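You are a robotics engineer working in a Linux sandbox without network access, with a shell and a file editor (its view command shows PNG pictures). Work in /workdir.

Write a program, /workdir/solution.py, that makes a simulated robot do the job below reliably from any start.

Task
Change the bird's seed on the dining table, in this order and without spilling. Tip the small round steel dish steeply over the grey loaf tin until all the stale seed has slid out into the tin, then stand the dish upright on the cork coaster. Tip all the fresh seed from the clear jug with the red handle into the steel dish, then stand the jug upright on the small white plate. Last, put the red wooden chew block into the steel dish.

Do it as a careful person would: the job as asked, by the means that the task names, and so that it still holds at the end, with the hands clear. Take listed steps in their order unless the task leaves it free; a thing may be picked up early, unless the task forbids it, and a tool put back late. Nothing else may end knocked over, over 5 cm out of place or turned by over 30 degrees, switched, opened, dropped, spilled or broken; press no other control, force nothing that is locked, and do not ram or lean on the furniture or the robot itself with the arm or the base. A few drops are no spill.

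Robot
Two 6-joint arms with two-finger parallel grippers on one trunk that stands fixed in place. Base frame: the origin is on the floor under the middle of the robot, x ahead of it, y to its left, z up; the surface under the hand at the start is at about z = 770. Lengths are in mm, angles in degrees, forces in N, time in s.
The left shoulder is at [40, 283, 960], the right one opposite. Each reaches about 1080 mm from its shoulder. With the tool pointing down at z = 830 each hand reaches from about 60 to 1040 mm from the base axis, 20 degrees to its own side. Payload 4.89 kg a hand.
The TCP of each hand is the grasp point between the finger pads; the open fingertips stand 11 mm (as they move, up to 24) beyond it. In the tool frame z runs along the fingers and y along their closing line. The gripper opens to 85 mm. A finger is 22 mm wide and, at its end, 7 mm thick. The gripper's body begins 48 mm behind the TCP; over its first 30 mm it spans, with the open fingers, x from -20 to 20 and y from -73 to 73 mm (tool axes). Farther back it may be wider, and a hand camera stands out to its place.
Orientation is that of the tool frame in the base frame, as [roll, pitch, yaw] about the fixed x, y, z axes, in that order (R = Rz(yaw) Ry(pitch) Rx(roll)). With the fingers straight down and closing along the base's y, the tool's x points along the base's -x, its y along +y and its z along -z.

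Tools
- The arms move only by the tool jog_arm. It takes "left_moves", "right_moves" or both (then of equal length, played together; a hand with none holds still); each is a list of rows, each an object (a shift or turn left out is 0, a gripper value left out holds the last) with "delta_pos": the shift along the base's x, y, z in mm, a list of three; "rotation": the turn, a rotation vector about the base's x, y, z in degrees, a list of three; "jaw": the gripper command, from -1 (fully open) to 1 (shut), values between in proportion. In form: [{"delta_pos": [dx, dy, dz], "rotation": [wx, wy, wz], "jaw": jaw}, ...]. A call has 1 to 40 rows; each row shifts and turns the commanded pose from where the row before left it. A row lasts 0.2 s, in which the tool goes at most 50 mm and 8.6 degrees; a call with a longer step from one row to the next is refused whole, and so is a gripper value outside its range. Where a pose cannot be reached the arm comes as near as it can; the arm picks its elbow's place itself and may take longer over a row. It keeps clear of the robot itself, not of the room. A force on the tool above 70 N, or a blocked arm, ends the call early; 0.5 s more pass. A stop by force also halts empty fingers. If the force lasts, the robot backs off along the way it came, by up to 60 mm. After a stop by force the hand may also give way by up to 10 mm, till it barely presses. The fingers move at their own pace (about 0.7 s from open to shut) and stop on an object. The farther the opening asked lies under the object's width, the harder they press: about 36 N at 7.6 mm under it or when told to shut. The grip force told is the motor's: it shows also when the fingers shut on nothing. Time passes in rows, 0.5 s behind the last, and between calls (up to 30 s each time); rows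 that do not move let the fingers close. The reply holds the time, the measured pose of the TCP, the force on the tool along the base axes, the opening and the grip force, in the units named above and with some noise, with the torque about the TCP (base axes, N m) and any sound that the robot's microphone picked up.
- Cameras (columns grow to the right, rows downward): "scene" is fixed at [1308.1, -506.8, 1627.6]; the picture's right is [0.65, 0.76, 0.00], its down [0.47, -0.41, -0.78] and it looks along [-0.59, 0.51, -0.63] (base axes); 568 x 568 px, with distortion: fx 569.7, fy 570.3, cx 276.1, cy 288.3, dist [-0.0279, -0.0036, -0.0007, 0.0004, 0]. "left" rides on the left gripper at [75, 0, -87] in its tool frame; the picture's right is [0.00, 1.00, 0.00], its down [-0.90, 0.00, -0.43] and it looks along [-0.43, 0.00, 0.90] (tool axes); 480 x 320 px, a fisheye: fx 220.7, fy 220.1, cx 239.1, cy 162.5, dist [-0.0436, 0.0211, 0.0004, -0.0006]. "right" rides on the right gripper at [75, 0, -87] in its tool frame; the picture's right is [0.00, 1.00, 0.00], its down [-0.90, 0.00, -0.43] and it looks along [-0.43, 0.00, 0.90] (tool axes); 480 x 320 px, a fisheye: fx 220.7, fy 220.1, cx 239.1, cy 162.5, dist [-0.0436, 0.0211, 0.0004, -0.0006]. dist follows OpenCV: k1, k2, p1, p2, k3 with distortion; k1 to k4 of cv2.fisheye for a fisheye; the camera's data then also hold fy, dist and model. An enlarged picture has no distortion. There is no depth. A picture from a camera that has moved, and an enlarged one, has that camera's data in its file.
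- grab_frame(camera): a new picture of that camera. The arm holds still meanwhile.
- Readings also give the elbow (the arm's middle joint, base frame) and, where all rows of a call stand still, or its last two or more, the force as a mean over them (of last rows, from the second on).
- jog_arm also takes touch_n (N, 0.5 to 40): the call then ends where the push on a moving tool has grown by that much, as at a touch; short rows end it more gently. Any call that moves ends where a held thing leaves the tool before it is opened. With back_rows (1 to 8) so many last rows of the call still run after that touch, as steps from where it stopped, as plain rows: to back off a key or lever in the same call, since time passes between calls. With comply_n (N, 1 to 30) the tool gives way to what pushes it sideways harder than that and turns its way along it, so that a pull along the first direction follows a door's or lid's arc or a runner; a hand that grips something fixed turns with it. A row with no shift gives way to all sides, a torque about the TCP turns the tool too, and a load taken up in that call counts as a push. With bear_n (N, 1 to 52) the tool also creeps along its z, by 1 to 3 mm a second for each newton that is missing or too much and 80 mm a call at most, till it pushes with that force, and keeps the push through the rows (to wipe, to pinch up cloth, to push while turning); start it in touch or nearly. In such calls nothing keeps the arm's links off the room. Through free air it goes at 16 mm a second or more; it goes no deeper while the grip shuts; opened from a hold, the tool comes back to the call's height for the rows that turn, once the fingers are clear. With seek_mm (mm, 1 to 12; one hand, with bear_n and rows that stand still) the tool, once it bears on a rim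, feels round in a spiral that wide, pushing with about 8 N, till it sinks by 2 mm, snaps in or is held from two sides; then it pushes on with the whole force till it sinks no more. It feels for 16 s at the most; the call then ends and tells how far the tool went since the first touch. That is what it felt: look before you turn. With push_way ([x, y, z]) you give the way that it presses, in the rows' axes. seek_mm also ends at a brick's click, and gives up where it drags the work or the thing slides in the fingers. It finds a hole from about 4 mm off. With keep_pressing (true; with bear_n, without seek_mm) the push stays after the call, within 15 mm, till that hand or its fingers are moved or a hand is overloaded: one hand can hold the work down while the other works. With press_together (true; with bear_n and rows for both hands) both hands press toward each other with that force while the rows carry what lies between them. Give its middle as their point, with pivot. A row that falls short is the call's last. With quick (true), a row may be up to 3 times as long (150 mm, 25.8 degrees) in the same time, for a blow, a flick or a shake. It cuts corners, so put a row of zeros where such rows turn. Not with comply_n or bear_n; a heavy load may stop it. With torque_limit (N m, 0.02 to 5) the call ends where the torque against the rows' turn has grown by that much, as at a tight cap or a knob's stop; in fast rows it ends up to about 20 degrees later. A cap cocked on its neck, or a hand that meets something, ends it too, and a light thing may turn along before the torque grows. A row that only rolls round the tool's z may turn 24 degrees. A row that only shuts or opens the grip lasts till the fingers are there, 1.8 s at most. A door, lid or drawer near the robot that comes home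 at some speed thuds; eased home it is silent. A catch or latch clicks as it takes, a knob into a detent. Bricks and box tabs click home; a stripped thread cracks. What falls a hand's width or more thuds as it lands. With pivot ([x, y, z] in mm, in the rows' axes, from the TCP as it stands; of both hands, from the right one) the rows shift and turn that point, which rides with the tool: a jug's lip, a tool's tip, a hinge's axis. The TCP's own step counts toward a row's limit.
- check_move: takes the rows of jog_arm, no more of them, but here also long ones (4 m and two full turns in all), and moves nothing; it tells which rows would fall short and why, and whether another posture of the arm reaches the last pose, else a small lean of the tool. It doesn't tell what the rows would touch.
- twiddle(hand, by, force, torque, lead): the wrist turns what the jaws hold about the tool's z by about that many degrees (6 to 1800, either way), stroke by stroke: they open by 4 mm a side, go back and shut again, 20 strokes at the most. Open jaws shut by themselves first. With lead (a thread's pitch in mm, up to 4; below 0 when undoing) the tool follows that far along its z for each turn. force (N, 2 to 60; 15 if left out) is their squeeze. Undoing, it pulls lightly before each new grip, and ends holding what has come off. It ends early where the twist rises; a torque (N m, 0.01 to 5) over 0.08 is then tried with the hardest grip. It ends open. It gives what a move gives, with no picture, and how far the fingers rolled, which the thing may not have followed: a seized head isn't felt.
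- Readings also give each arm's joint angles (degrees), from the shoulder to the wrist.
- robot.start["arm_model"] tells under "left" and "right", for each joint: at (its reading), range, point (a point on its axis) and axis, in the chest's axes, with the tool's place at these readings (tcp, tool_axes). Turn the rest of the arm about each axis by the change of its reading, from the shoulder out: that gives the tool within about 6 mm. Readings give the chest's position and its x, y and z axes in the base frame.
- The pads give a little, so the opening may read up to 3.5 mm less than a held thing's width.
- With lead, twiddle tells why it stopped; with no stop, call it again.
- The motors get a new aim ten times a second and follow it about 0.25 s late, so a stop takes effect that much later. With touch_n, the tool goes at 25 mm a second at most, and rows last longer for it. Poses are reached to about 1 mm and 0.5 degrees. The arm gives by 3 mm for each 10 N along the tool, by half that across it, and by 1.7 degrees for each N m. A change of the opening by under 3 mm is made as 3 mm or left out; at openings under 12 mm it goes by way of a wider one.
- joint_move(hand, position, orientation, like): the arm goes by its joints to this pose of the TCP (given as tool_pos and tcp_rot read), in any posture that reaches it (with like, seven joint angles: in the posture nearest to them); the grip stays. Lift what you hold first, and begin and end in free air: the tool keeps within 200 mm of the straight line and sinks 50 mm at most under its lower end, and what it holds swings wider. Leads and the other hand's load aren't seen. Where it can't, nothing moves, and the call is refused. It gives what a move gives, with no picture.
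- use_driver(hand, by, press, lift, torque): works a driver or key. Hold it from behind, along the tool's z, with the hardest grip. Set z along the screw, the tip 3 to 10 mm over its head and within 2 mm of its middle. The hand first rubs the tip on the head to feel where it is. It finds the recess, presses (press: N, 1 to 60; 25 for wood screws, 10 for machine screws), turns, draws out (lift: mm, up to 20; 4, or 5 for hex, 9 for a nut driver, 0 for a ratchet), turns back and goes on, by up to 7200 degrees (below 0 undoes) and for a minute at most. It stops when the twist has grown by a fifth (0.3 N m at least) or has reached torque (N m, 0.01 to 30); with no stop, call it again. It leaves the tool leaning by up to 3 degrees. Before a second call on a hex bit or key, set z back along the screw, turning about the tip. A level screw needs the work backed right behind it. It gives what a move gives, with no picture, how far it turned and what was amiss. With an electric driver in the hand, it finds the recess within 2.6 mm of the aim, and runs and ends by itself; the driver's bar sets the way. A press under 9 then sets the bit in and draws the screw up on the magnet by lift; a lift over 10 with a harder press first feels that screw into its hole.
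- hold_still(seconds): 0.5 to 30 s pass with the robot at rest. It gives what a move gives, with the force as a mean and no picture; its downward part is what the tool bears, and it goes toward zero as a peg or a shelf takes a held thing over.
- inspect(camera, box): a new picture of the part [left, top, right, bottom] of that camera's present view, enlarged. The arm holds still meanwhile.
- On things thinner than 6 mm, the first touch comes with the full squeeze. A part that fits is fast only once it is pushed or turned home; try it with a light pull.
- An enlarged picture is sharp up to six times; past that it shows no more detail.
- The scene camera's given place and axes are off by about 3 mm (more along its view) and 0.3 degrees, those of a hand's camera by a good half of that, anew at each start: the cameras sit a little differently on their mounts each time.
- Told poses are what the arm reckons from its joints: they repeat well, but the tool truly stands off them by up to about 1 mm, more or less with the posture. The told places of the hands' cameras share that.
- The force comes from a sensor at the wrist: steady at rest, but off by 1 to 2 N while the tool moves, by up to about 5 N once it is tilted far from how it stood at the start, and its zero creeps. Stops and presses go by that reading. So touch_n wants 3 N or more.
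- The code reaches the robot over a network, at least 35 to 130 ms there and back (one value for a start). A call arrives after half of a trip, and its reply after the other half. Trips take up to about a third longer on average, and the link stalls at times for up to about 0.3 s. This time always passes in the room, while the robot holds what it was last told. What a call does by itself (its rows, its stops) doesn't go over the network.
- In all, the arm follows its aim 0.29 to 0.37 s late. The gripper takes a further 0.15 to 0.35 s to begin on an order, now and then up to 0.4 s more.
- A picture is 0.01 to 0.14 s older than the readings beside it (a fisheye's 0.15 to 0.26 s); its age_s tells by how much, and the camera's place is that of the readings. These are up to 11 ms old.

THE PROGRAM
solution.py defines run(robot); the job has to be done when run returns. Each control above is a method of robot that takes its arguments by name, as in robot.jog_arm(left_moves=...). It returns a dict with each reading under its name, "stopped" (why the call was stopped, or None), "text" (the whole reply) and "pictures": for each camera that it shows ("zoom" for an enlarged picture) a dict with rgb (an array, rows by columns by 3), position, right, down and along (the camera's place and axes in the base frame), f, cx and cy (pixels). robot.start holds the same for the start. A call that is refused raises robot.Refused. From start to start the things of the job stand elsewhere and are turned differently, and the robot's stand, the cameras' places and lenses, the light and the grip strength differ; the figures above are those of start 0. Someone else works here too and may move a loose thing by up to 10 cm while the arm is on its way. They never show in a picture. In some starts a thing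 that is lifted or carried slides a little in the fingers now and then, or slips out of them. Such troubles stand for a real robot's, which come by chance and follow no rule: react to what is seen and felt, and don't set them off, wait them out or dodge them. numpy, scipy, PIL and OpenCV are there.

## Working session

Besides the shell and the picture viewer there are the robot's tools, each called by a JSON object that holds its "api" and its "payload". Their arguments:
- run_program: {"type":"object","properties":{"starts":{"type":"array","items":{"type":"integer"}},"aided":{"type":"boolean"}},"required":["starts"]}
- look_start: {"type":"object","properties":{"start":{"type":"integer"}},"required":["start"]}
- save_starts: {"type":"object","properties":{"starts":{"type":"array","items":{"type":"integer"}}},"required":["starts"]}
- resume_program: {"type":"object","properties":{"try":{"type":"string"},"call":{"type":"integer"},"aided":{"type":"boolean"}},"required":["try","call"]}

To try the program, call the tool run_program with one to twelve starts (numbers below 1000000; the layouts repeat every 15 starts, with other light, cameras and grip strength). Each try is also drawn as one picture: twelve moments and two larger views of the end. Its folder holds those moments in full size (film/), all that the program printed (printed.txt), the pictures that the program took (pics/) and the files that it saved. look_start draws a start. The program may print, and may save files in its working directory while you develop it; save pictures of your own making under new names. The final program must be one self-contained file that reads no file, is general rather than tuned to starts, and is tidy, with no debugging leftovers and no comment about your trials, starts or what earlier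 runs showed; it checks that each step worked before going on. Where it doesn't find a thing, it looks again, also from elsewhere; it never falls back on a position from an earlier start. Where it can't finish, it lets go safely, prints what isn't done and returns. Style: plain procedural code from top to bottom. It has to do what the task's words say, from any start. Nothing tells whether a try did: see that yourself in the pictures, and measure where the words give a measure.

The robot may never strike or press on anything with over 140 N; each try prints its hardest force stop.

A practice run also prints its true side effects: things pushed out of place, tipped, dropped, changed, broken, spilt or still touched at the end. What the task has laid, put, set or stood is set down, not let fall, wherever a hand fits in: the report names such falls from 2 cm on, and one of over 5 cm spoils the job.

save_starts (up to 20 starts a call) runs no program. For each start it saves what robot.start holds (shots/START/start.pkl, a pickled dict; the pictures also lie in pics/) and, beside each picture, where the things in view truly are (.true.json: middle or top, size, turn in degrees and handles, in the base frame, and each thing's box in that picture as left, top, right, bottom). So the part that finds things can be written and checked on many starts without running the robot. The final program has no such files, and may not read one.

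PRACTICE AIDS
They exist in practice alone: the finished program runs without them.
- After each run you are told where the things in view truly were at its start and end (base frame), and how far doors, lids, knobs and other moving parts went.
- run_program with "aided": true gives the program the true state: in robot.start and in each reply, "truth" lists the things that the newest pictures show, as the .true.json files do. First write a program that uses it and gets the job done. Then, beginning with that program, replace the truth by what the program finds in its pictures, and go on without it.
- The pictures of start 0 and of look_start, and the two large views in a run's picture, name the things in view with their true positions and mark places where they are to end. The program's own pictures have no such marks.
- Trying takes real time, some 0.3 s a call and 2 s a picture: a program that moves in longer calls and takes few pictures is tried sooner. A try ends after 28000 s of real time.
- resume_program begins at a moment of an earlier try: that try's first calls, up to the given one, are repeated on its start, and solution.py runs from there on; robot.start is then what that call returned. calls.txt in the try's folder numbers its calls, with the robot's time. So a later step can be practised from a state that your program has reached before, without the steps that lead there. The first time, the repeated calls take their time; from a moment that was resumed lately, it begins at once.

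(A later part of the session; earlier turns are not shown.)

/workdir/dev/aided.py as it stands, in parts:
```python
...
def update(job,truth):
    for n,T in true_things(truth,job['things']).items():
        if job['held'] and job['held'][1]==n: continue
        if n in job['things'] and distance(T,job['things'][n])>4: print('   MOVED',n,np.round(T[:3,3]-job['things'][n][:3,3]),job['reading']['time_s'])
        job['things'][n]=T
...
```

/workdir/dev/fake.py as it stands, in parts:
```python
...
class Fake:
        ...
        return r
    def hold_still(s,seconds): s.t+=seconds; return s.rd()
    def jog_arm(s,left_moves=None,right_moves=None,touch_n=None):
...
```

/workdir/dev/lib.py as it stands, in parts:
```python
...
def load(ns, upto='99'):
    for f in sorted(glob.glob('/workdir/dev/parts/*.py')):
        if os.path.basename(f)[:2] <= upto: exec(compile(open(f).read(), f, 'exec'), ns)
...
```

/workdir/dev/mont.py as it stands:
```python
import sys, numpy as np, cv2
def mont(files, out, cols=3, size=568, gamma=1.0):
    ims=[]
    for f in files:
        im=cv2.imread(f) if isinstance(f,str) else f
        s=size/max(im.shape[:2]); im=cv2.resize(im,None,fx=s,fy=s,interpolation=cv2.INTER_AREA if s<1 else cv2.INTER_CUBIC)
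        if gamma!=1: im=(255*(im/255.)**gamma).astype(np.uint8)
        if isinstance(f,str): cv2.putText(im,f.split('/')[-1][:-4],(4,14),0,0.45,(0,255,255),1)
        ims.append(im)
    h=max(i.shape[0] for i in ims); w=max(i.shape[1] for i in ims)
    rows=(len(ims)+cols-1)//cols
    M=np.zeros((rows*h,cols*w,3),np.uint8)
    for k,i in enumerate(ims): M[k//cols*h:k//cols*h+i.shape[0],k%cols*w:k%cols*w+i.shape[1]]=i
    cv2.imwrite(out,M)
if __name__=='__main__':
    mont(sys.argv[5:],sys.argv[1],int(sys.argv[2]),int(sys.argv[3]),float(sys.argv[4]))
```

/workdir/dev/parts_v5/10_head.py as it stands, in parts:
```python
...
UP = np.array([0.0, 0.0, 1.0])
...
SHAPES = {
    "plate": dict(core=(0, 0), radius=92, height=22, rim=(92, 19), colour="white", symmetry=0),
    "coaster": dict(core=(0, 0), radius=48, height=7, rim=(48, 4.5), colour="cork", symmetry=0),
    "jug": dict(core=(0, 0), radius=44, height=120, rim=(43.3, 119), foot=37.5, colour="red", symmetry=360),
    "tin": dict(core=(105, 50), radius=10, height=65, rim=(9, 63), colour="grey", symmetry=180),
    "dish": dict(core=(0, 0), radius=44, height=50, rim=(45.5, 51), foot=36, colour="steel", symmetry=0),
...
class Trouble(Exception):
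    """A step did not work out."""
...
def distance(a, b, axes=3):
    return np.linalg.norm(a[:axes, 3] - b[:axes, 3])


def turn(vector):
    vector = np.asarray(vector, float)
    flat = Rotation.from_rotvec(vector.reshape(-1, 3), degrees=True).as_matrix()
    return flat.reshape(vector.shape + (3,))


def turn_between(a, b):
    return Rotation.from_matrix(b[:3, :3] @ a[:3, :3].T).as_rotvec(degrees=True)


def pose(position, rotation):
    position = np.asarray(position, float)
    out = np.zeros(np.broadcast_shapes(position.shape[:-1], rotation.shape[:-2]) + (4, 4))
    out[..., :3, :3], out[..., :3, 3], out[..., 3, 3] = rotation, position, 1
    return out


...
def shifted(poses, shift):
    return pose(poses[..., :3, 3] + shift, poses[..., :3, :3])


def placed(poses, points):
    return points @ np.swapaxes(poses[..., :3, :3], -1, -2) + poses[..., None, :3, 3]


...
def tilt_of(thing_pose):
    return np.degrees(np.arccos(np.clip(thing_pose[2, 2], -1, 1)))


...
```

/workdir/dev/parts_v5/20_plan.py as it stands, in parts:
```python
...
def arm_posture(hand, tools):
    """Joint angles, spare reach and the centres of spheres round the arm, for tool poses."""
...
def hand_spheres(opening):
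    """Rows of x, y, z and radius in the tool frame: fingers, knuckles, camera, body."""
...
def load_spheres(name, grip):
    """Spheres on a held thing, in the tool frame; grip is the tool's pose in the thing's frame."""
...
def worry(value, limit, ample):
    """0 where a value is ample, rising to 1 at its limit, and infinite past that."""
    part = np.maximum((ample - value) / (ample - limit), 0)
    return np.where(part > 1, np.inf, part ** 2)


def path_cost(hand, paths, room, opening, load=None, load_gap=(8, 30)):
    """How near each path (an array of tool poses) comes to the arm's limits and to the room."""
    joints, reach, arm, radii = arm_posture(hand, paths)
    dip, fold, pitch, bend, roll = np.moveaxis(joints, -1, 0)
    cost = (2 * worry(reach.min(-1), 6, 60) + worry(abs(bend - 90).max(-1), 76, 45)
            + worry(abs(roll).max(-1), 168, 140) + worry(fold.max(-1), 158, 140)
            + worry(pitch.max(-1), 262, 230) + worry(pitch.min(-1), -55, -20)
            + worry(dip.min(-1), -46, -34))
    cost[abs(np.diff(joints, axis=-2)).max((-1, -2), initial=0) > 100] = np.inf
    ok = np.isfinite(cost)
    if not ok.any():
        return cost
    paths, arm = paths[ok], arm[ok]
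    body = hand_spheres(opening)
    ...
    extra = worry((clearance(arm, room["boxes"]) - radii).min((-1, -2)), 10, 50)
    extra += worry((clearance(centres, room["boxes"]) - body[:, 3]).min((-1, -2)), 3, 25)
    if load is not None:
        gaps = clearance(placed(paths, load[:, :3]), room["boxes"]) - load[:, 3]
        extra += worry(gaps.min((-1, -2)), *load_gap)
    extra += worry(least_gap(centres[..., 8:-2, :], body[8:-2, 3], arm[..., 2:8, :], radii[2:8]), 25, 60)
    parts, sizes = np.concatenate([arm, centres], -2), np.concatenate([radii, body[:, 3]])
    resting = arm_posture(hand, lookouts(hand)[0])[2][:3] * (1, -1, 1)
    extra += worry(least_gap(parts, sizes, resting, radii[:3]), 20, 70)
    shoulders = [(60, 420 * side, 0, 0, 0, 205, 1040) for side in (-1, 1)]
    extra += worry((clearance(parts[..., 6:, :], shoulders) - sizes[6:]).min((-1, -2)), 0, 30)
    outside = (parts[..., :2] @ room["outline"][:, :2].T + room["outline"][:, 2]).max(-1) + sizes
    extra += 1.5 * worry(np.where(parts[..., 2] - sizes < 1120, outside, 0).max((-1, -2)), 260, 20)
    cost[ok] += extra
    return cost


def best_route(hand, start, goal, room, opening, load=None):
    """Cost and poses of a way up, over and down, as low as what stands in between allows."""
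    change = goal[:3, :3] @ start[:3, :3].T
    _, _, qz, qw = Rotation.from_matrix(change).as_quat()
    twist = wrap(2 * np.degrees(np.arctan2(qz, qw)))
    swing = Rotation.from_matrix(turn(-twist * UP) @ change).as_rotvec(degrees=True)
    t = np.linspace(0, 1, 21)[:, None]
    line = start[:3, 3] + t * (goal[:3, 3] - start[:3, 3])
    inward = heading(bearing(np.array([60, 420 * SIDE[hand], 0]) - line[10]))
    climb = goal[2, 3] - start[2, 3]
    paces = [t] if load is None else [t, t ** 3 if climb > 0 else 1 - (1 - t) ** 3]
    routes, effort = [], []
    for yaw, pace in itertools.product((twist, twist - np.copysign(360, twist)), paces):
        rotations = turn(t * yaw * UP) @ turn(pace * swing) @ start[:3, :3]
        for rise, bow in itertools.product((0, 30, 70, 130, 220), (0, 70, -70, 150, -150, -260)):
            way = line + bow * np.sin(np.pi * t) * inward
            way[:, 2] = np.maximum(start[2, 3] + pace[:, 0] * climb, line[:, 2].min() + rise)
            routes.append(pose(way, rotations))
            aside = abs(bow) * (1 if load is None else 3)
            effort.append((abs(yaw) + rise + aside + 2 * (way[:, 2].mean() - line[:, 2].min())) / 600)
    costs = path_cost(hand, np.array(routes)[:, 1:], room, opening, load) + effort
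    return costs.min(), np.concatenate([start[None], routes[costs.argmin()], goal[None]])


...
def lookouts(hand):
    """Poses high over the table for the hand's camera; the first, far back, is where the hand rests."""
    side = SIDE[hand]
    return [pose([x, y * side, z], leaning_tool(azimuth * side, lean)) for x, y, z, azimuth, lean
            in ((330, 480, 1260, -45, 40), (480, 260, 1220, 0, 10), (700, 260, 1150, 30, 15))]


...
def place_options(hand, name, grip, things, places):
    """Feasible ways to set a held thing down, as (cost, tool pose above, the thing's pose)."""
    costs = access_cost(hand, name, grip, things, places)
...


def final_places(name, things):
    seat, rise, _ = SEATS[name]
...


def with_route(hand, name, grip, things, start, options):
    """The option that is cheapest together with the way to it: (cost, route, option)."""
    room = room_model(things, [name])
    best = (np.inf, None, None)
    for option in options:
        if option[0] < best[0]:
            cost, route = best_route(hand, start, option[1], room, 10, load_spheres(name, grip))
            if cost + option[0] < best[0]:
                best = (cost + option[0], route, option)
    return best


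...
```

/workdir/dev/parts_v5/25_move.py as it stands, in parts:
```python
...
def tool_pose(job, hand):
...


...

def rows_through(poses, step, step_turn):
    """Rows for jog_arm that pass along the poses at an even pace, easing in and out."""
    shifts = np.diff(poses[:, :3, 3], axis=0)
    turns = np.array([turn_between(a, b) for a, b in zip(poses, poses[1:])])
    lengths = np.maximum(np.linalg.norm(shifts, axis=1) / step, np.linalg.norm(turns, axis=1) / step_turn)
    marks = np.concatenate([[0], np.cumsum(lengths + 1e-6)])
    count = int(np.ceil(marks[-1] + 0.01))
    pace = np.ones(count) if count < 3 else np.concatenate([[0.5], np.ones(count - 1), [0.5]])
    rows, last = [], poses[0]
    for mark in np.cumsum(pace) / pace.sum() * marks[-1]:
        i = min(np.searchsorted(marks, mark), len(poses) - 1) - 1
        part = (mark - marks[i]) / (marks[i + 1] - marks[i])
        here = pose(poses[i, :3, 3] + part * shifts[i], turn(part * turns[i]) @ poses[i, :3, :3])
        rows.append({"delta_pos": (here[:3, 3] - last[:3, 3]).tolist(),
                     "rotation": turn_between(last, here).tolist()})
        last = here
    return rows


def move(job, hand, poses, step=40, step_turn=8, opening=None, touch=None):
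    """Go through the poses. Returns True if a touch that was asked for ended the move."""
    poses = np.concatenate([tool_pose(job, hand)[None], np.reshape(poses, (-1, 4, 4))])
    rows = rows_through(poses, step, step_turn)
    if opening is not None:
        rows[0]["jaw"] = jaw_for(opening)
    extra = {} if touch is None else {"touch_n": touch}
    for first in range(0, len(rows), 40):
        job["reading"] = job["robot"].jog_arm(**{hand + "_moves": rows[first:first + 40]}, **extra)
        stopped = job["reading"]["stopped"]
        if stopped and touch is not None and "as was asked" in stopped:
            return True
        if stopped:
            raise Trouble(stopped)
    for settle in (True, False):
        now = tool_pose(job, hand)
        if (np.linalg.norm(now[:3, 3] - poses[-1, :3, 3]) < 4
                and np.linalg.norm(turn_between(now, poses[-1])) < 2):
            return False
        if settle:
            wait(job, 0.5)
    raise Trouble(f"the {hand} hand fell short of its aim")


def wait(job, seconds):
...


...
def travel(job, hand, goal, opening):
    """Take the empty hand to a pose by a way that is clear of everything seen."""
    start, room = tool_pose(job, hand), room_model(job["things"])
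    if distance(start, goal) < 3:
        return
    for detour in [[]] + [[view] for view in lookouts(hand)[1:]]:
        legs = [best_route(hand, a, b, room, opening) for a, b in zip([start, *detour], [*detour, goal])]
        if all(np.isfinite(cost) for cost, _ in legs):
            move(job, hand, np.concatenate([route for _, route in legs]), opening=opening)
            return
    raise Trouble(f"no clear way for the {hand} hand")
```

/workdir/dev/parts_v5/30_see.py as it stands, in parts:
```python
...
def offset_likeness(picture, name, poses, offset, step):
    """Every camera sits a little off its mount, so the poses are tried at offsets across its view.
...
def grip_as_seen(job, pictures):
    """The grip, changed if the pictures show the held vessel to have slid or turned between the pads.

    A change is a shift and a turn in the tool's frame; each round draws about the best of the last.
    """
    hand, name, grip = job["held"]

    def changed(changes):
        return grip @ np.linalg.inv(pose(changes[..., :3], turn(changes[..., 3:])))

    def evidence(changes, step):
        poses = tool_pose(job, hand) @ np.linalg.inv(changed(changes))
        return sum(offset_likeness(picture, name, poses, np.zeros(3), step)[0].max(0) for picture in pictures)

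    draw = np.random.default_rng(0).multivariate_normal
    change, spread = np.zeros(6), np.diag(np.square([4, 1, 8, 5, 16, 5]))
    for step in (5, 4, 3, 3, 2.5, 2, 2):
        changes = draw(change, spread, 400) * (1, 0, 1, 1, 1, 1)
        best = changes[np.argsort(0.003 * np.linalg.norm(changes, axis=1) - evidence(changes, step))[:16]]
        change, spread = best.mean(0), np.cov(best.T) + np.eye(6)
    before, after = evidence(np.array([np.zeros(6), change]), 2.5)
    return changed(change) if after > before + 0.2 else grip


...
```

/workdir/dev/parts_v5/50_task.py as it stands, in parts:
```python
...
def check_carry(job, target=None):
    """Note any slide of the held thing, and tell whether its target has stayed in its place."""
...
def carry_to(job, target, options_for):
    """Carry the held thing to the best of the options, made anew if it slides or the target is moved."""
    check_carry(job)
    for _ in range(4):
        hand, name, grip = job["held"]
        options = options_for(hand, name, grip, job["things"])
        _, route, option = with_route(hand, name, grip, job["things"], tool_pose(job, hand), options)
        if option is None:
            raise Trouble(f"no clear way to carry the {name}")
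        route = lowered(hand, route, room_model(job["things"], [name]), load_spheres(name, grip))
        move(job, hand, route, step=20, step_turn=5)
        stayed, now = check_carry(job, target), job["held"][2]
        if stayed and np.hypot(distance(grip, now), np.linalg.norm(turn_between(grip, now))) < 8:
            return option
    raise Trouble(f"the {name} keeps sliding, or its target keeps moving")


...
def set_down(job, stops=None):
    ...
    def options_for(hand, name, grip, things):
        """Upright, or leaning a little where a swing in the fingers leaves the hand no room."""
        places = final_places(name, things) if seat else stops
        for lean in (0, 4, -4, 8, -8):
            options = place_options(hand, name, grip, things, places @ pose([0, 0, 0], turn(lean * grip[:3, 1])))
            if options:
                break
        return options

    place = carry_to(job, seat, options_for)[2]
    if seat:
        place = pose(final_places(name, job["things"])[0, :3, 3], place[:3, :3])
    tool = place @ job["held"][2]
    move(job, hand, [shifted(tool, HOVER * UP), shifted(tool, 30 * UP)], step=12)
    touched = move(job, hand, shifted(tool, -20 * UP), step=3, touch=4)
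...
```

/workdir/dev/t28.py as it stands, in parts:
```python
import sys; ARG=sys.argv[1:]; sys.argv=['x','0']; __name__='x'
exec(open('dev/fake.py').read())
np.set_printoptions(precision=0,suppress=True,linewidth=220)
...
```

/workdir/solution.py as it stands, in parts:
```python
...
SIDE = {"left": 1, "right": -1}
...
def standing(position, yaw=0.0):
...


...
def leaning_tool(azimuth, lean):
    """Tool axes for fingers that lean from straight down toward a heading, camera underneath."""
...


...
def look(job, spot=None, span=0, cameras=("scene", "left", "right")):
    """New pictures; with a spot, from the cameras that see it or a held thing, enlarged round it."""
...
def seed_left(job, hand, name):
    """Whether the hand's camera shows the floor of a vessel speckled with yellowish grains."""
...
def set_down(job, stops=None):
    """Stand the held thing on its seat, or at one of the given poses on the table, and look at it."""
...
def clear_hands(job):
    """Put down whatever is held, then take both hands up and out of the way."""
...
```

```bash
cd /workdir && export OMP_NUM_THREADS=1 OPENBLAS_NUM_THREADS=1 && cat > dev/u7.py <<'E'
import sys,re,collections; sys.path.insert(0,'dev')
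from lib import *
ns={}; load(ns); globals().update(ns)
np.set_printoptions(precision=0,suppress=True,linewidth=200)
D=pickle.load(open('runs/024_start129/cal.pkl','rb'))
rows=[]
for hand,route,text in D:
    m=re.search(r'\(row (\d+): ([^;]*); short by ([\d.]+) mm and ([\d.]+)',text)
    if m and 'other' in m[2]: continue
    R=route[:int(m[1])+1] if m else route
    j,r,arm,rad=arm_posture(hand,R); body=hand_spheres(85); C=placed(R,body[:,:3])
    k=j[:,3].argmax(); G=np.linalg.norm(C[:,8:,None]-arm[:,None,2:8],axis=-1)-body[8:,3][:,None]-rad[2:8]
    rows.append((j[k,3],bool(m),j[k],G.min((0,2))[-7:],j[:,3].min()))
for r in sorted(rows,key=lambda r:-r[0])[:40]: print(round(r[0]),r[1],r[2],r[3])
print(np.array(sorted(r[4] for r in rows))[:20])
E
python3 dev/u7.py; cat dev/t40.py | head -30
```

```text
154 True [ 41. 100. 203. 154. -98.] [27. 41. 63. 43. 27. 30. 43.]
151 False [ 16. 117. 152. 151.  94.] [105.  92.  30.  48.  31.  32.  44.]
151 True [ 60.  69. 155. 151.  61.] [78. 71. 52. 48. 31. 32. 44.]
150 False [ 55.  42.  89. 150. 100.] [93. 85. 26. 49. 32. 33. 44.]
149 True [ 40. 102. 180. 149.  48.] [68. 63. 62. 51. 33. 34. 45.]
149 False [ 73.  35. 103. 149.  95.] [95. 86. 30. 51. 33. 34. 45.]
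149 False [ 47.  93. 208. 149.  19.] [35. 40. 77. 51. 33. 34. 45.]
148 True [ 35.  98. 151. 148.  69.] [88. 81. 48. 53. 34. 35. 45.]
147 True [ 12. 110. 134. 147.  76.] [92. 84. 44. 53. 35. 35. 45.]
147 True [ 59.  48. 138. 147.  55.] [81. 74. 59. 54. 36. 35. 46.]
146 False [ 31. 114. 198. 146.  32.] [55. 55. 72. 54. 36. 36. 46.]
146 True [ 77.  26. 132. 146.  57.] [82. 75. 58. 55. 36. 36. 46.]
146 True [ 54.  80. 154. 146.  66.] [90. 82. 51. 55. 36. 36. 46.]
146 False [ 33. 130. 198. 146.  50.] [77. 71. 63. 55. 37. 36. 46.]
146 False [ 58.  80. 217. 146.   9.] [29. 38. 84. 56. 37. 36. 46.]
146 False [ 43.  95. 184. 146.  38.] [64. 61. 70. 56. 37. 36. 46.]
146 False [  8. 119. 117. 146. 102.] [97. 90. 28. 56. 37. 36. 46.]
146 False [ 39.  65.  93. 146.  91.] [91. 85. 26. 56. 37. 36. 46.]
146 False [ 32. 102. 124. 146.  88.] [86. 82. 27. 56. 37. 36. 46.]
145 False [ 73.  20.  96. 145.  86.] [100.  91.  39.  57.  38.  37.  46.]
144 False [-12. 142. 168. 144.  46.] [75. 71. 66. 58. 39. 37. 46.]
144 False [ 37. 120. 180. 144.  62.] [90. 83. 56. 58. 39. 37. 46.]
144 False [ 30. 137. 208. 144.  43.] [73. 68. 68. 58. 39. 37. 47.]
144 False [ 23. 101. 110. 144.  47.] [53. 58. 61. 58. 39. 38. 47.]
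144 False [ 67.  17.  76. 144.  40.] [56. 59. 70. 58. 39. 38. 47.]
144 False [ 49.  64. 124. 144.  77.] [99. 91. 46. 58. 39. 38. 47.]
144 False [ 67.  17.  89. 144.  83.] [102.  93.  42.  58.  39.  38.  47.]
144 False [ 47.  79. 147. 144.  64.] [93. 85. 55. 59. 40. 38. 47.]
143 False [ 19. 107. 115. 143. 103.] [102.  94.  25.  59.  40.  38.  47.]
143 False [ 32. 107. 182. 143.  41.] [71. 68. 70. 59. 40. 38. 47.]
143 False [ 22. 114. 140. 143.  84.] [102.  93.  42.  60.  40.  39.  47.]
143 False [ 48.  66. 117. 143.  87.] [103.  95.  40.  60.  40.  39.  47.]
143 False [ 32.  78. 110. 143.  90.] [102.  94.  26.  60.  40.  39.  47.]
143 False [ 25. 116. 167. 143.  58.] [90. 82. 60. 60. 41. 39. 47.]
143 False [ 52.  45.  82. 143.  59.] [68. 69. 51. 60. 41. 39. 47.]
143 False [ 52.  51.  93. 143. -90.] [36. 48. 84. 60. 41. 39. 47.]
143 False [ 32.  91. 114. 143. 102.] [104.  96.  26.  60.  41.  39.  47.]
142 False [  50.   48.   48.  142. -159.] [115. 101.  43.  61.  41.  39.  47.]
142 False [ 24.  92. 113. 142.  94.] [104.  95.  27.  61.  41.  39.  47.]
142 False [ 47.  87. 199. 142.  20.] [51. 55. 83. 62. 42. 40. 48.]
[15. 15. 15. 17. 17. 17. 17. 17. 18. 19. 20. 21. 21. 22. 22. 22. 22. 22. 24. 24.]
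import sys; sys.path.insert(0,'dev')
from lib import *; from mont import mont
load(globals(),'30')
np.set_printoptions(precision=1,suppress=True,linewidth=200)
ims=[]
for run in ('131','134'):
    ns_=[int(f.split('/')[-1][:3]) for f in sorted(glob.glob(f'runs/021_start{run}/pics/*_left.png'))][3:8]; T=[]
    for n in ns_:
        job,pics=moment(globals(),run,n,'left'); t=tool_pose(job,'left'); T.append(t); print(run,n,t[:3,3],turn_between(T[min(1,len(T)-1)],t),arm_posture('left',t)[:2])
        if n in ns_[1:4]:
            for p in pics[:2]: ims.append((255*(p['rgb'][:,:,::-1]/255.)**.7).astype(np.uint8))
mont(ims,'pics/m.png',6,320)
```

```bash
cd /workdir && export OMP_NUM_THREADS=1 OPENBLAS_NUM_THREADS=1 && python3 - <<'E'
import glob
def sub(old,new):
    hits=[f for f in glob.glob('dev/parts/*.py') if old in open(f).read()]
    assert len(hits)==1,(hits,old)
    s=open(hits[0]).read(); assert s.count(old)==1; open(hits[0],'w').write(s.replace(old,new))

sub('''    cost = (2 * worry(reach.min(-1), 6, 60) + worry(abs(bend - 90).max(-1), 76, 45)
''','''    cost = (2 * worry(reach.min(-1), 6, 60) + worry(bend.min(-1), 14, 45) + worry(bend.max(-1), 144, 130)
''')
sub("resting, radii[:3]), 20, 70)","resting, radii[:3]), 70, 110)")
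sub('''def best_route(hand, start, goal, room, opening, load=None):
    """Cost and poses of a way up, over and down, as low as what stands in between allows."""
''','''def best_route(hand, start, goal, room, opening, load=None, job=None):
    """Cost and poses of a way up, over and down, as low as what stands in between allows.

    Given the job, the hand is at the start now, and the robot is asked whether it can go that way.
    """
''')
sub('''    return costs.min(), np.concatenate([start[None], routes[costs.argmin()], goal[None]])
''','''    for i in np.argsort(costs)[:np.isfinite(costs).sum()]:
        route = np.concatenate([start[None], routes[i], goal[None]])
        if job is None or in_reach(job, hand, rows_between(route)):
            return costs[i], route
    return np.inf, None
''')
sub('''def with_route(hand, name, grip, things, start, options):''','''def with_route(hand, name, grip, things, start, options, job=None):''')
sub('''best_route(hand, start, option[1], room, 10, load_spheres(name, grip))''','''best_route(hand, start, option[1], room, 10, load_spheres(name, grip), job)''')
sub('''with_route(hand, name, grip, job["things"], tool_pose(job, hand), options)''','''with_route(hand, name, grip, job["things"], tool_pose(job, hand), options, job)''')

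sub('''def rows_through(poses, step, step_turn):
    """Rows for jog_arm that pass along the poses at an even pace, easing in and out."""
''','''def rows_between(poses):
    return [{"delta_pos": (b[:3, 3] - a[:3, 3]).tolist(), "rotation": turn_between(a, b).tolist()}
            for a, b in zip(poses, poses[1:])]


def in_reach(job, hand, rows):
    return "fall short" not in job["robot"].check_move(**{hand + "_moves": rows})["text"]


def paced(poses, step, step_turn):
    """Poses a row apart that pass along the given ones at an even pace, easing in and out."""
''')
sub('''    rows, last = [], poses[0]
''','''    way = [poses[0]]
''')
sub('''        here = pose(poses[i, :3, 3] + part * shifts[i], turn(part * turns[i]) @ poses[i, :3, :3])
        rows.append({"delta_pos": (here[:3, 3] - last[:3, 3]).tolist(),
                     "rotation": turn_between(last, here).tolist()})
        last = here
    return rows
''','''        way.append(pose(poses[i, :3, 3] + part * shifts[i], turn(part * turns[i]) @ poses[i, :3, :3]))
    return way
''')
sub('''    rows = rows_through(poses, step, step_turn)
''','''    rows = rows_between(paced(poses, step, step_turn))
''')
sub('''    for first in range(0, len(rows), 40):
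        job["reading"] = job["robot"].jog_arm(**{hand + "_moves": rows[first:first + 40]}, **extra)
''','''    for first in range(0, len(rows), 40):
        part = rows[first:first + 40]
        if touch is None and not in_reach(job, hand, part):
            raise Trouble(f"the {hand} arm cannot make the next move")
        job["reading"] = job["robot"].jog_arm(**{hand + "_moves": part}, **extra)
''')
sub('''    for settle in (True, False):
        now = tool_pose(job, hand)
        if (np.linalg.norm(now[:3, 3] - poses[-1, :3, 3]) < 4
                and np.linalg.norm(turn_between(now, poses[-1])) < 2):
            return False
        if settle:
            wait(job, 0.5)
    raise Trouble(f"the {hand} hand fell short of its aim")
''','''    if pose_gap(tool_pose(job, hand), poses[-1]) > 3:
        wait(job, 0.5)
    if pose_gap(tool_pose(job, hand), poses[-1]) > 8:
        raise Trouble(f"the {hand} hand fell short of its aim")
    return False
''')
sub('''def pose(position, rotation):''','''def pose_gap(a, b):
    """How far two poses are apart, counting a degree as a millimetre."""
    return np.hypot(distance(a, b), np.linalg.norm(turn_between(a, b)))


def pose(position, rotation):''')
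sub('''        stayed, now = check_carry(job, target), job["held"][2]
        if stayed and np.hypot(distance(grip, now), np.linalg.norm(turn_between(grip, now))) < 8:
''','''        if check_carry(job, target) and pose_gap(grip, job["held"][2]) < 8:
''')
sub('''    for detour in [[]] + [[view] for view in lookouts(hand)[1:]]:
        legs = [best_route(hand, a, b, room, opening) for a, b in zip([start, *detour], [*detour, goal])]
''','''    for stop in [goal] + lookouts(hand)[1:]:
        legs = [best_route(hand, start, stop, room, opening, job=job)]
        if stop is not goal:
            legs.append(best_route(hand, stop, goal, room, opening))
''')
sub('''    def evidence(changes, step):
        poses = tool_pose(job, hand) @ np.linalg.inv(changed(changes))
        return sum(offset_likeness(picture, name, poses, np.zeros(3), step)[0].max(0) for picture in pictures)
''','''    def evidence(changes, step, most=np.inf):
        poses = tool_pose(job, hand) @ np.linalg.inv(changed(changes))
        scores = [offset_likeness(picture, name, poses, np.zeros(3), step)[0].max(0) for picture in pictures]
        return np.minimum(scores, most).sum(0)
''')
sub('''evidence(np.array([np.zeros(6), change]), 2.5)''','''evidence(np.array([np.zeros(6), change]), 2.5, most=0.35)''')
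sub('''    A change is a shift and a turn in the tool's frame; each round draws about the best of the last.
''','''    A change is a shift and a turn in the tool's frame; each round draws about the best of the last.
    A camera that agrees well with the old grip has little say in the end, however well the new one fits.
''')
sub('''        places = final_places(name, things) if seat else stops
        for lean in (0, 4, -4, 8, -8):
            options = place_options(hand, name, grip, things, places @ pose([0, 0, 0], turn(lean * grip[:3, 1])))
            if options:
                break
        return options

    place = carry_to(job, seat, options_for)[2]
    if seat:
        place = pose(final_places(name, job["things"])[0, :3, 3], place[:3, :3])
    tool = place @ job["held"][2]
''','''        places, options = final_places(name, things) if seat else stops, []
        for lean in sorted(range(-20, 21, 4), key=abs):
            on_edge = pose(36 * np.sin(np.radians(abs(lean))) * UP, turn(lean * grip[:3, 1]))
            options += [(cost + abs(lean) / 3, above, place)
                        for cost, above, place in place_options(hand, name, grip, things, places @ on_edge)]
        return options

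    place = carry_to(job, seat, options_for)[2]
    if seat:
        place[:2, 3] = job["things"][seat][:2, 3]
    tool = place @ job["held"][2]
''')
E
grep -n 'job\["things"\]\[name\] = standing' -B3 -A6 dev/parts/50_task.py
```

```text
144-        move(job, hand, shifted(tool, HOVER * UP), step=12)
145-        raise Trouble(f"the {name} did not come to stand where it should")
146-    let_go(job)
147:    job["things"][name] = standing(place[:3, 3], bearing(place[:3, 0]))
148-    hover = shifted(tool_pose(job, hand), HOVER * UP)
149-    move(job, hand, hover, step=10)
150-    move(job, hand, view_poses(job, hand, hover, FINGERS[name]["go"]), step=20)
151-    locate(job, name)
152-
153-
```

```bash
cd /workdir && export OMP_NUM_THREADS=1 OPENBLAS_NUM_THREADS=1 && cat > dev/edit.py <<'E'
import glob
def sub(old,new):
    hits=[f for f in glob.glob('/workdir/dev/parts/*.py') if old in open(f).read()]
    assert len(hits)==1,(hits,old)
    s=open(hits[0]).read(); assert s.count(old)==1; open(hits[0],'w').write(s.replace(old,new))
E
python3 - <<'E'
import sys; sys.path.insert(0,'dev')
from edit import sub
sub('''            on_edge = pose(36 * np.sin(np.radians(abs(lean))) * UP, turn(lean * grip[:3, 1]))
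            options += [(cost + abs(lean) / 3, above, place)
                        for cost, above, place in place_options(hand, name, grip, things, places @ on_edge)]
''','''            leaning = places @ pose([0, 0, 0], turn(lean * grip[:3, 1]))
            options += [(cost + abs(lean) / 3, above, place)
                        for cost, above, place in place_options(hand, name, grip, things, leaning)]
''')
sub('''    tool = place @ job["held"][2]
''','''    on_edge = SHAPES[name].get("foot", 0) * np.sin(np.radians(tilt_of(place)))
    tool = shifted(place @ job["held"][2], on_edge * UP)
''')
block='''def rows_between(poses):
    return [{"delta_pos": (b[:3, 3] - a[:3, 3]).tolist(), "rotation": turn_between(a, b).tolist()}
            for a, b in zip(poses, poses[1:])]


def in_reach(job, hand, rows):
    return "fall short" not in job["robot"].check_move(**{hand + "_moves": rows})["text"]


'''
sub(block,'')
sub('def best_route(',block+'def best_route(')
s=open('dev/fake.py').read()
s=s.replace("    def hold_still(","    def check_move(s,left_moves=None,right_moves=None):\n        assert len(left_moves or right_moves)<=40; return {'text':'every row is in reach'}\n    def hold_still(")
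open('dev/fake.py','w').write(s)
E
(time python3 dev/fake.py "for s in range(15): trial(s)") 2>&1 | cut -c1-260
```

```text
Still running in the background as job /tmp/bash_jobs.1000/355ea83dbdfe (pid 7204).
```

```bash
cat /tmp/bash_jobs.1000/355ea83dbdfe/stdout
```

```text
0 {'dish': [73, 118, 128], 'jug': [50, 57, 76]} done | 4 carries [] robot 183s cpu 54s reach 55 dip -40 gap 77
1 {'dish': [75, 102, 128], 'jug': [36, 68, 101]} done | 4 carries [] robot 187s cpu 41s reach 7 dip -38 gap 170
2 {'dish': [73, 113, 129], 'jug': [37, 64, 106]} done | 4 carries [] robot 187s cpu 14s reach 52 dip -39 gap 169
3 {'dish': [68, 106, 128], 'jug': [36, 65, 89]} done | 4 carries [] robot 186s cpu 41s reach 6 dip -40 gap 70
4 {'dish': [69, 112, 129], 'jug': [50, 73, 77]} done | 3 carries [] robot 155s cpu 7s reach 74 dip -39 gap 104
5 {'dish': [53, 93, 149], 'jug': [48, 72, 77]} done | 3 carries [] robot 162s cpu 37s reach 23 dip -37 gap 173
6 {'dish': [62, 109, 129], 'jug': [51, 75, 83]} done | 3 carries [] robot 159s cpu 45s reach 41 dip -40 gap 93
7 {'dish': [67, 98, 128], 'jug': [39, 65, 89]} done | 4 carries [] robot 187s cpu 38s reach 10 dip -40 gap 75
8 {'dish': [63, 103, 129], 'jug': [48, 73, 77]} done | 3 carries [] robot 159s cpu 38s reach 10 dip -39 gap 143
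9 {'dish': [69, 114, 130], 'jug': [50, 65, 76]} done | 3 carries [] robot 156s cpu 47s reach 21 dip -39 gap 114
10 {'dish': [70, 92, 128], 'jug': [37, 71, 89]} done | 4 carries [] robot 192s cpu 46s reach 15 dip -40 gap 71
11 {'dish': [69, 116, 128], 'jug': [44, 60, 76]} done | 3 carries [] robot 156s cpu 59s reach 15 dip -39 gap 93
12 {'dish': [70, 88, 128], 'jug': [51, 66, 76]} done | 3 carries [] robot 160s cpu 43s reach 51 dip -39 gap 104
13 {'dish': [73, 116, 128], 'jug': [51, 68, 90]} done | 3 carries [] robot 160s cpu 36s reach 7 dip -40 gap 70
14 {'dish': [62, 99, 129], 'jug': [50, 56, 90]} done | 4 carries [] robot 189s cpu 40s reach 33 dip -40 gap 80

real	9m47.475s
user	9m45.415s
sys	0m0.538s
```

```bash
cd /workdir && export OMP_NUM_THREADS=1 OPENBLAS_NUM_THREADS=1 && for seed in 11 12; do python3 dev/fake.py "SEED=$seed; STARTS=range(15); exec(open('dev/swing.txt').read())" 2>&1 | cut -c1-300; done > dev/sw_v6.txt
```

```text
Still running in the background as job /tmp/bash_jobs.1000/9d00fb343b70 (pid 7244).
```

```bash
cd /workdir; cat dev/sw_v6.txt; ls /tmp/bash_jobs.1000/9d00fb343b70; ps aux | grep fake.py | head -3; cmp solution.py dev/sol_v5.py && echo "solution = v5"
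```

```text
0 {'dish': [73, 118, 128], 'jug': [54, 57, 76]} done | 4 carries [] robot 186s cpu 57s reach 60 dip -39 gap 70
1 {'dish': [69, 102, 128], 'jug': [36, 69, 100]} done | 4 carries [] robot 192s cpu 40s reach 10 dip -38 gap 170
2 {'dish': [84, 127, 150], 'jug': [37, 64, 98]} done | 4 carries [] robot 190s cpu 14s reach 77 dip -39 gap 169
3 {'dish': [68, 106, 128], 'jug': [35, 59, 89]} done | 4 carries [] robot 185s cpu 42s reach 6 dip -39 gap 167
4 {'dish': [72, 110, 129], 'jug': [48, 73, 76]} done | 3 carries [] robot 158s cpu 7s reach 85 dip -40 gap 104
5 {'dish': [55, 102, 150], 'jug': [56, 73, 77]} done | 3 carries [] robot 166s cpu 39s reach 23 dip -38 gap 171
6 {'dish': [64, 109, 129], 'jug': [48, 72, 76]} done | 3 carries [] robot 162s cpu 47s reach 43 dip -39 gap 115
7 {'dish': [66, 99, 128], 'jug': [35, 70, 89]} done | 4 carries [] robot 192s cpu 40s reach 12 dip -39 gap 168
8 {'dish': [64, 109, 129], 'jug': [48, 73, 77]} done | 3 carries [] robot 159s cpu 40s reach 7 dip -39 gap 145
9 {'dish': [71, 119, 133], 'jug': [48, 75, 84]} done | 3 carries [] robot 164s cpu 52s reach 23 dip -39 gap 170
10 {'dish': [69, 100, 126], 'jug': [38, 67, 76]} done | 4 carries [] robot 195s cpu 49s reach 19 dip -39 gap 167
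11 {'dish': [68, 116, 128], 'jug': [48, 64, 76]} done | 3 carries [] robot 161s cpu 54s reach 7 dip -39 gap 168
12 {'dish': [71, 89, 128], 'jug': [53, 65, 76]} done | 3 carries [] robot 163s cpu 41s reach 43 dip -40 gap 106
13 {'dish': [74, 116, 128], 'jug': [45, 71, 80]} done | 3 carries [] robot 161s cpu 34s reach 7 dip -39 gap 166
14 {'dish': [63, 106, 129], 'jug': [50, 68, 89]} done | 4 carries [] robot 190s cpu 42s reach 7 dip -40 gap 78
0 {'dish': [74, 118, 128], 'jug': [55, 71, 80]} done | 4 carries [] robot 184s cpu 56s reach 51 dip -40 gap 84
1 {'dish': [70, 102, 125], 'jug': [39, 61, 90]} done | 4 carries [] robot 197s cpu 47s reach 11 dip -39 gap 133
2 {'dish': [74, 115, 129], 'jug': [37, 64, 116]} done | 4 carries [] robot 187s cpu 60s reach 28 dip -39 gap 169
3 {'dish': [68, 106, 128], 'jug': [38, 63, 93]} done | 4 carries [] robot 186s cpu 43s reach 8 dip -39 gap 167
4 {'dish': [71, 115, 130], 'jug': [51, 71, 76]} done | 3 carries [] robot 163s cpu 7s reach 74 dip -39 gap 113
5 {'dish': [60, 107, 140], 'jug': [50, 75, 78]} done | 3 carries [] robot 165s cpu 39s reach 21 dip -37 gap 173
6 {'dish': [66, 114, 125], 'jug': [48, 76, 84]} done | 3 carries [] robot 167s cpu 43s reach 35 dip -39 gap 111
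7 {'dish': [66, 90, 124], 'jug': [35, 68, 90]} done | 4 carries [] robot 187s cpu 36s reach 14 dip -39 gap 168
8 {'dish': [56, 104, 129], 'jug': [47, 70, 76]} done | 3 carries [] robot 159s cpu 34s reach 8 dip -39 gap 143
9 {'dish': [72, 116, 132], 'jug': [49, 59, 76]} done | 3 carries [] robot 157s cpu 41s reach 26 dip -40 gap 107
10 {'dish': [71, 101, 126], 'jug': [37, 71, 89]} done | 4 carries [] robot 194s cpu 41s reach 14 dip -40 gap 72
11 {'dish': [71, 115, 126], 'jug': [70, 85, 100]} done | 3 carries [] robot 158s cpu 52s reach 3 dip -39 gap 92
12 {'dish': [70, 112, 127], 'jug': [49, 68, 76]} done | 4 carries ['trouble: there is no room to tip the dish over'] robot 207s cpu 84s reach 26 dip -39 gap 95
13 {'dish': [74, 115, 128], 'jug': [52, 67, 90]} done | 3 carries [] robot 163s cpu 37s reach 7 dip -40 gap 69
14 {'dish': [63, 105, 129], 'jug': [49, 65, 89]} done | 4 carries [] robot 188s cpu 42s reach 9 dip -38 gap 169
pid
rc
stderr
stdout
waiter
agent     7658  0.0  0.0   4320  2652 ?        S    21:57   0:00 grep fake.py
solution = v5
```

```bash
cd /workdir && awk '$1>=365 && $1<=405' runs/022_start211/calls.txt | tr '\n' ';'
```

```text
365 540.9 s jog_arm;366 542.0 s hold_still;367 544.7 s jog_arm;368 546.3 s hold_still;369 547.4 s hold_still;370 551.7 s jog_arm;371 552.8 s hold_still;372 553.9 s hold_still;373 553.9 s inspect;374 554.0 s grab_frame;375 554.1 s inspect;376 558.2 s hold_still;377 559.3 s hold_still;378 559.4 s inspect;379 559.5 s grab_frame;380 559.6 s inspect;381 565.0 s jog_arm;382 566.3 s jog_arm;383 571.7 s jog_arm;384 572.7 s hold_still;385 572.8 s grab_frame;386 572.9 s grab_frame;387 573.0 s grab_frame;388 574.8 s hold_still;389 574.9 s inspect;390 575.0 s inspect;391 575.1 s inspect;392 586.7 s jog_arm;393 589.5 s jog_arm;394 590.5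 s hold_still;395 590.6 s grab_frame;396 590.7 s grab_frame;397 590.8 s grab_frame;398 592.4 s hold_still;399 592.5 s inspect;400 592.6 s inspect;401 592.7 s inspect;402 603.6 s jog_arm;403 605.7 s jog_arm;404 606.8 s hold_still;405 606.9 s grab_frame;
```

```bash
cd /workdir && cat dev/parts/*.py > dev/sol_v6.py && awk 'length>120' dev/sol_v6.py | wc -l && cat dev/sol_v6.py > solution.py && cat >> solution.py <<'E'


def run(robot):
    job = {"robot": robot, "reading": robot.start, "things": {}, "errors": {}, "held": None,
           "seed": {"dish": "out", "jug": "tipped out"}, "looked into": set()}
    robot.start["pictures"] = {c: robot.grab_frame(camera=c)["pictures"][c] for c in ("scene", "left", "right")}
    job["first"] = {hand: tool_pose(job, hand) for hand in SIDE}
    job["things"] = {"dish": standing([1014, -64, 777]), "tin": standing([910, 234, 770], 33.), "coaster": standing([1017, -61, 770]),
                     "jug": standing([690, -20, 770], 110.), "plate": standing([465, 0, 770]), "red block": standing([641, -139, 770], 18.),
                     "blue block": standing([721, 226, 770], 45.)}
    job["errors"] = dict.fromkeys(job["things"], 3.0); job["errors"]["jug"] = np.inf
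    job["held"] = ("left", "jug", pose([76, 0, 100], leaning_tool(180, 70)))
    _let = let_go
    def spy(job):
        V = tool_pose(job, "left") @ np.linalg.inv(job["held"][2]); print("release", V[:3, 3], tilt_of(V), job["reading"]["left_wrist_force"])
        look(job, V[:3, 3] + 60 * UP, 150); _let(job); look(job, V[:3, 3] + 60 * UP, 150)
    globals()["let_go"] = spy
    set_down(job)
    print(job["things"]["jug"], seed_left(job, "left", "jug"))
    clear_hands(job)
E
```

```text
0
```

{"api": "resume_program", "payload": {"try": "022_start211", "call": 370}}

```text
start 211: the program ran to its end; ended at 591 s after 47 calls; force stops 0; side effects: none; picture: runs/025_start211/film.png
truly, at the start (base frame, mm): bird seed cup middle [634.0, 98.0, 795.0], turned 143.0 degrees; loaf tin middle [910.0, 234.0, 802.0], turned 33.0 degrees; cork coaster middle [1017.0, -61.0, 773.0], turned -53.0 degrees; measuring jug middle [810.0, -39.0, 830.0], turned 80.0 degrees; side plate middle [465.0, 0.0, 781.0], turned 35.0 degrees; wooden chew block middle [641.0, -139.0, 785.0], turned -162.0 degrees; wooden chew block middle [721.0, 226.0, 785.0], turned -135.0 degrees
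truly, at the end (base frame, mm): bird seed cup middle [1014.0, -64.0, 802.0], turned 116.0 degrees; loaf tin middle [910.0, 234.0, 802.0], turned 33.0 degrees; cork coaster middle [1017.0, -61.0, 773.0], turned -53.0 degrees; measuring jug middle [470.0, 14.0, 835.0], turned 74.0 degrees; side plate middle [465.0, 0.0, 781.0], turned 35.0 degrees; wooden chew block middle [641.0, -139.0, 785.0], turned -162.0 degrees
release [4.64565597e+02 4.15300702e-02 7.86078597e+02] 12.067765721671831 [2.0, 1.4, 4.1]
[[ 2.82007579e-01 -9.59412177e-01  0.00000000e+00  4.61954324e+02]
 [ 9.59412177e-01  2.82007579e-01  0.00000000e+00 -4.34917441e+00]
 [ 0.00000000e+00  0.00000000e+00  1.00000000e+00  7.76001371e+02]
 [ 0.00000000e+00  0.00000000e+00  0.00000000e+00  1.00000000e+00]] False
```

```bash
cd /workdir && cp dev/sol_v6.py solution.py && cd runs/025_start211/pics && ls *.png | tr '\n' ' ' && python3 /workdir/dev/mont.py /workdir/pics/m.png 6 320 0.75 $(ls *.png | tail -16)
```

```text
408_scene.png 409_left.png 410_right.png 413_zoom.png 414_left.png 415_zoom.png 427_zoom.png 428_left.png 429_zoom.png 434_zoom.png 435_left.png 436_zoom.png 439_zoom.png 440_left.png 441_zoom.png 448_zoom.png 449_left.png 450_zoom.png 452_left.png 
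```

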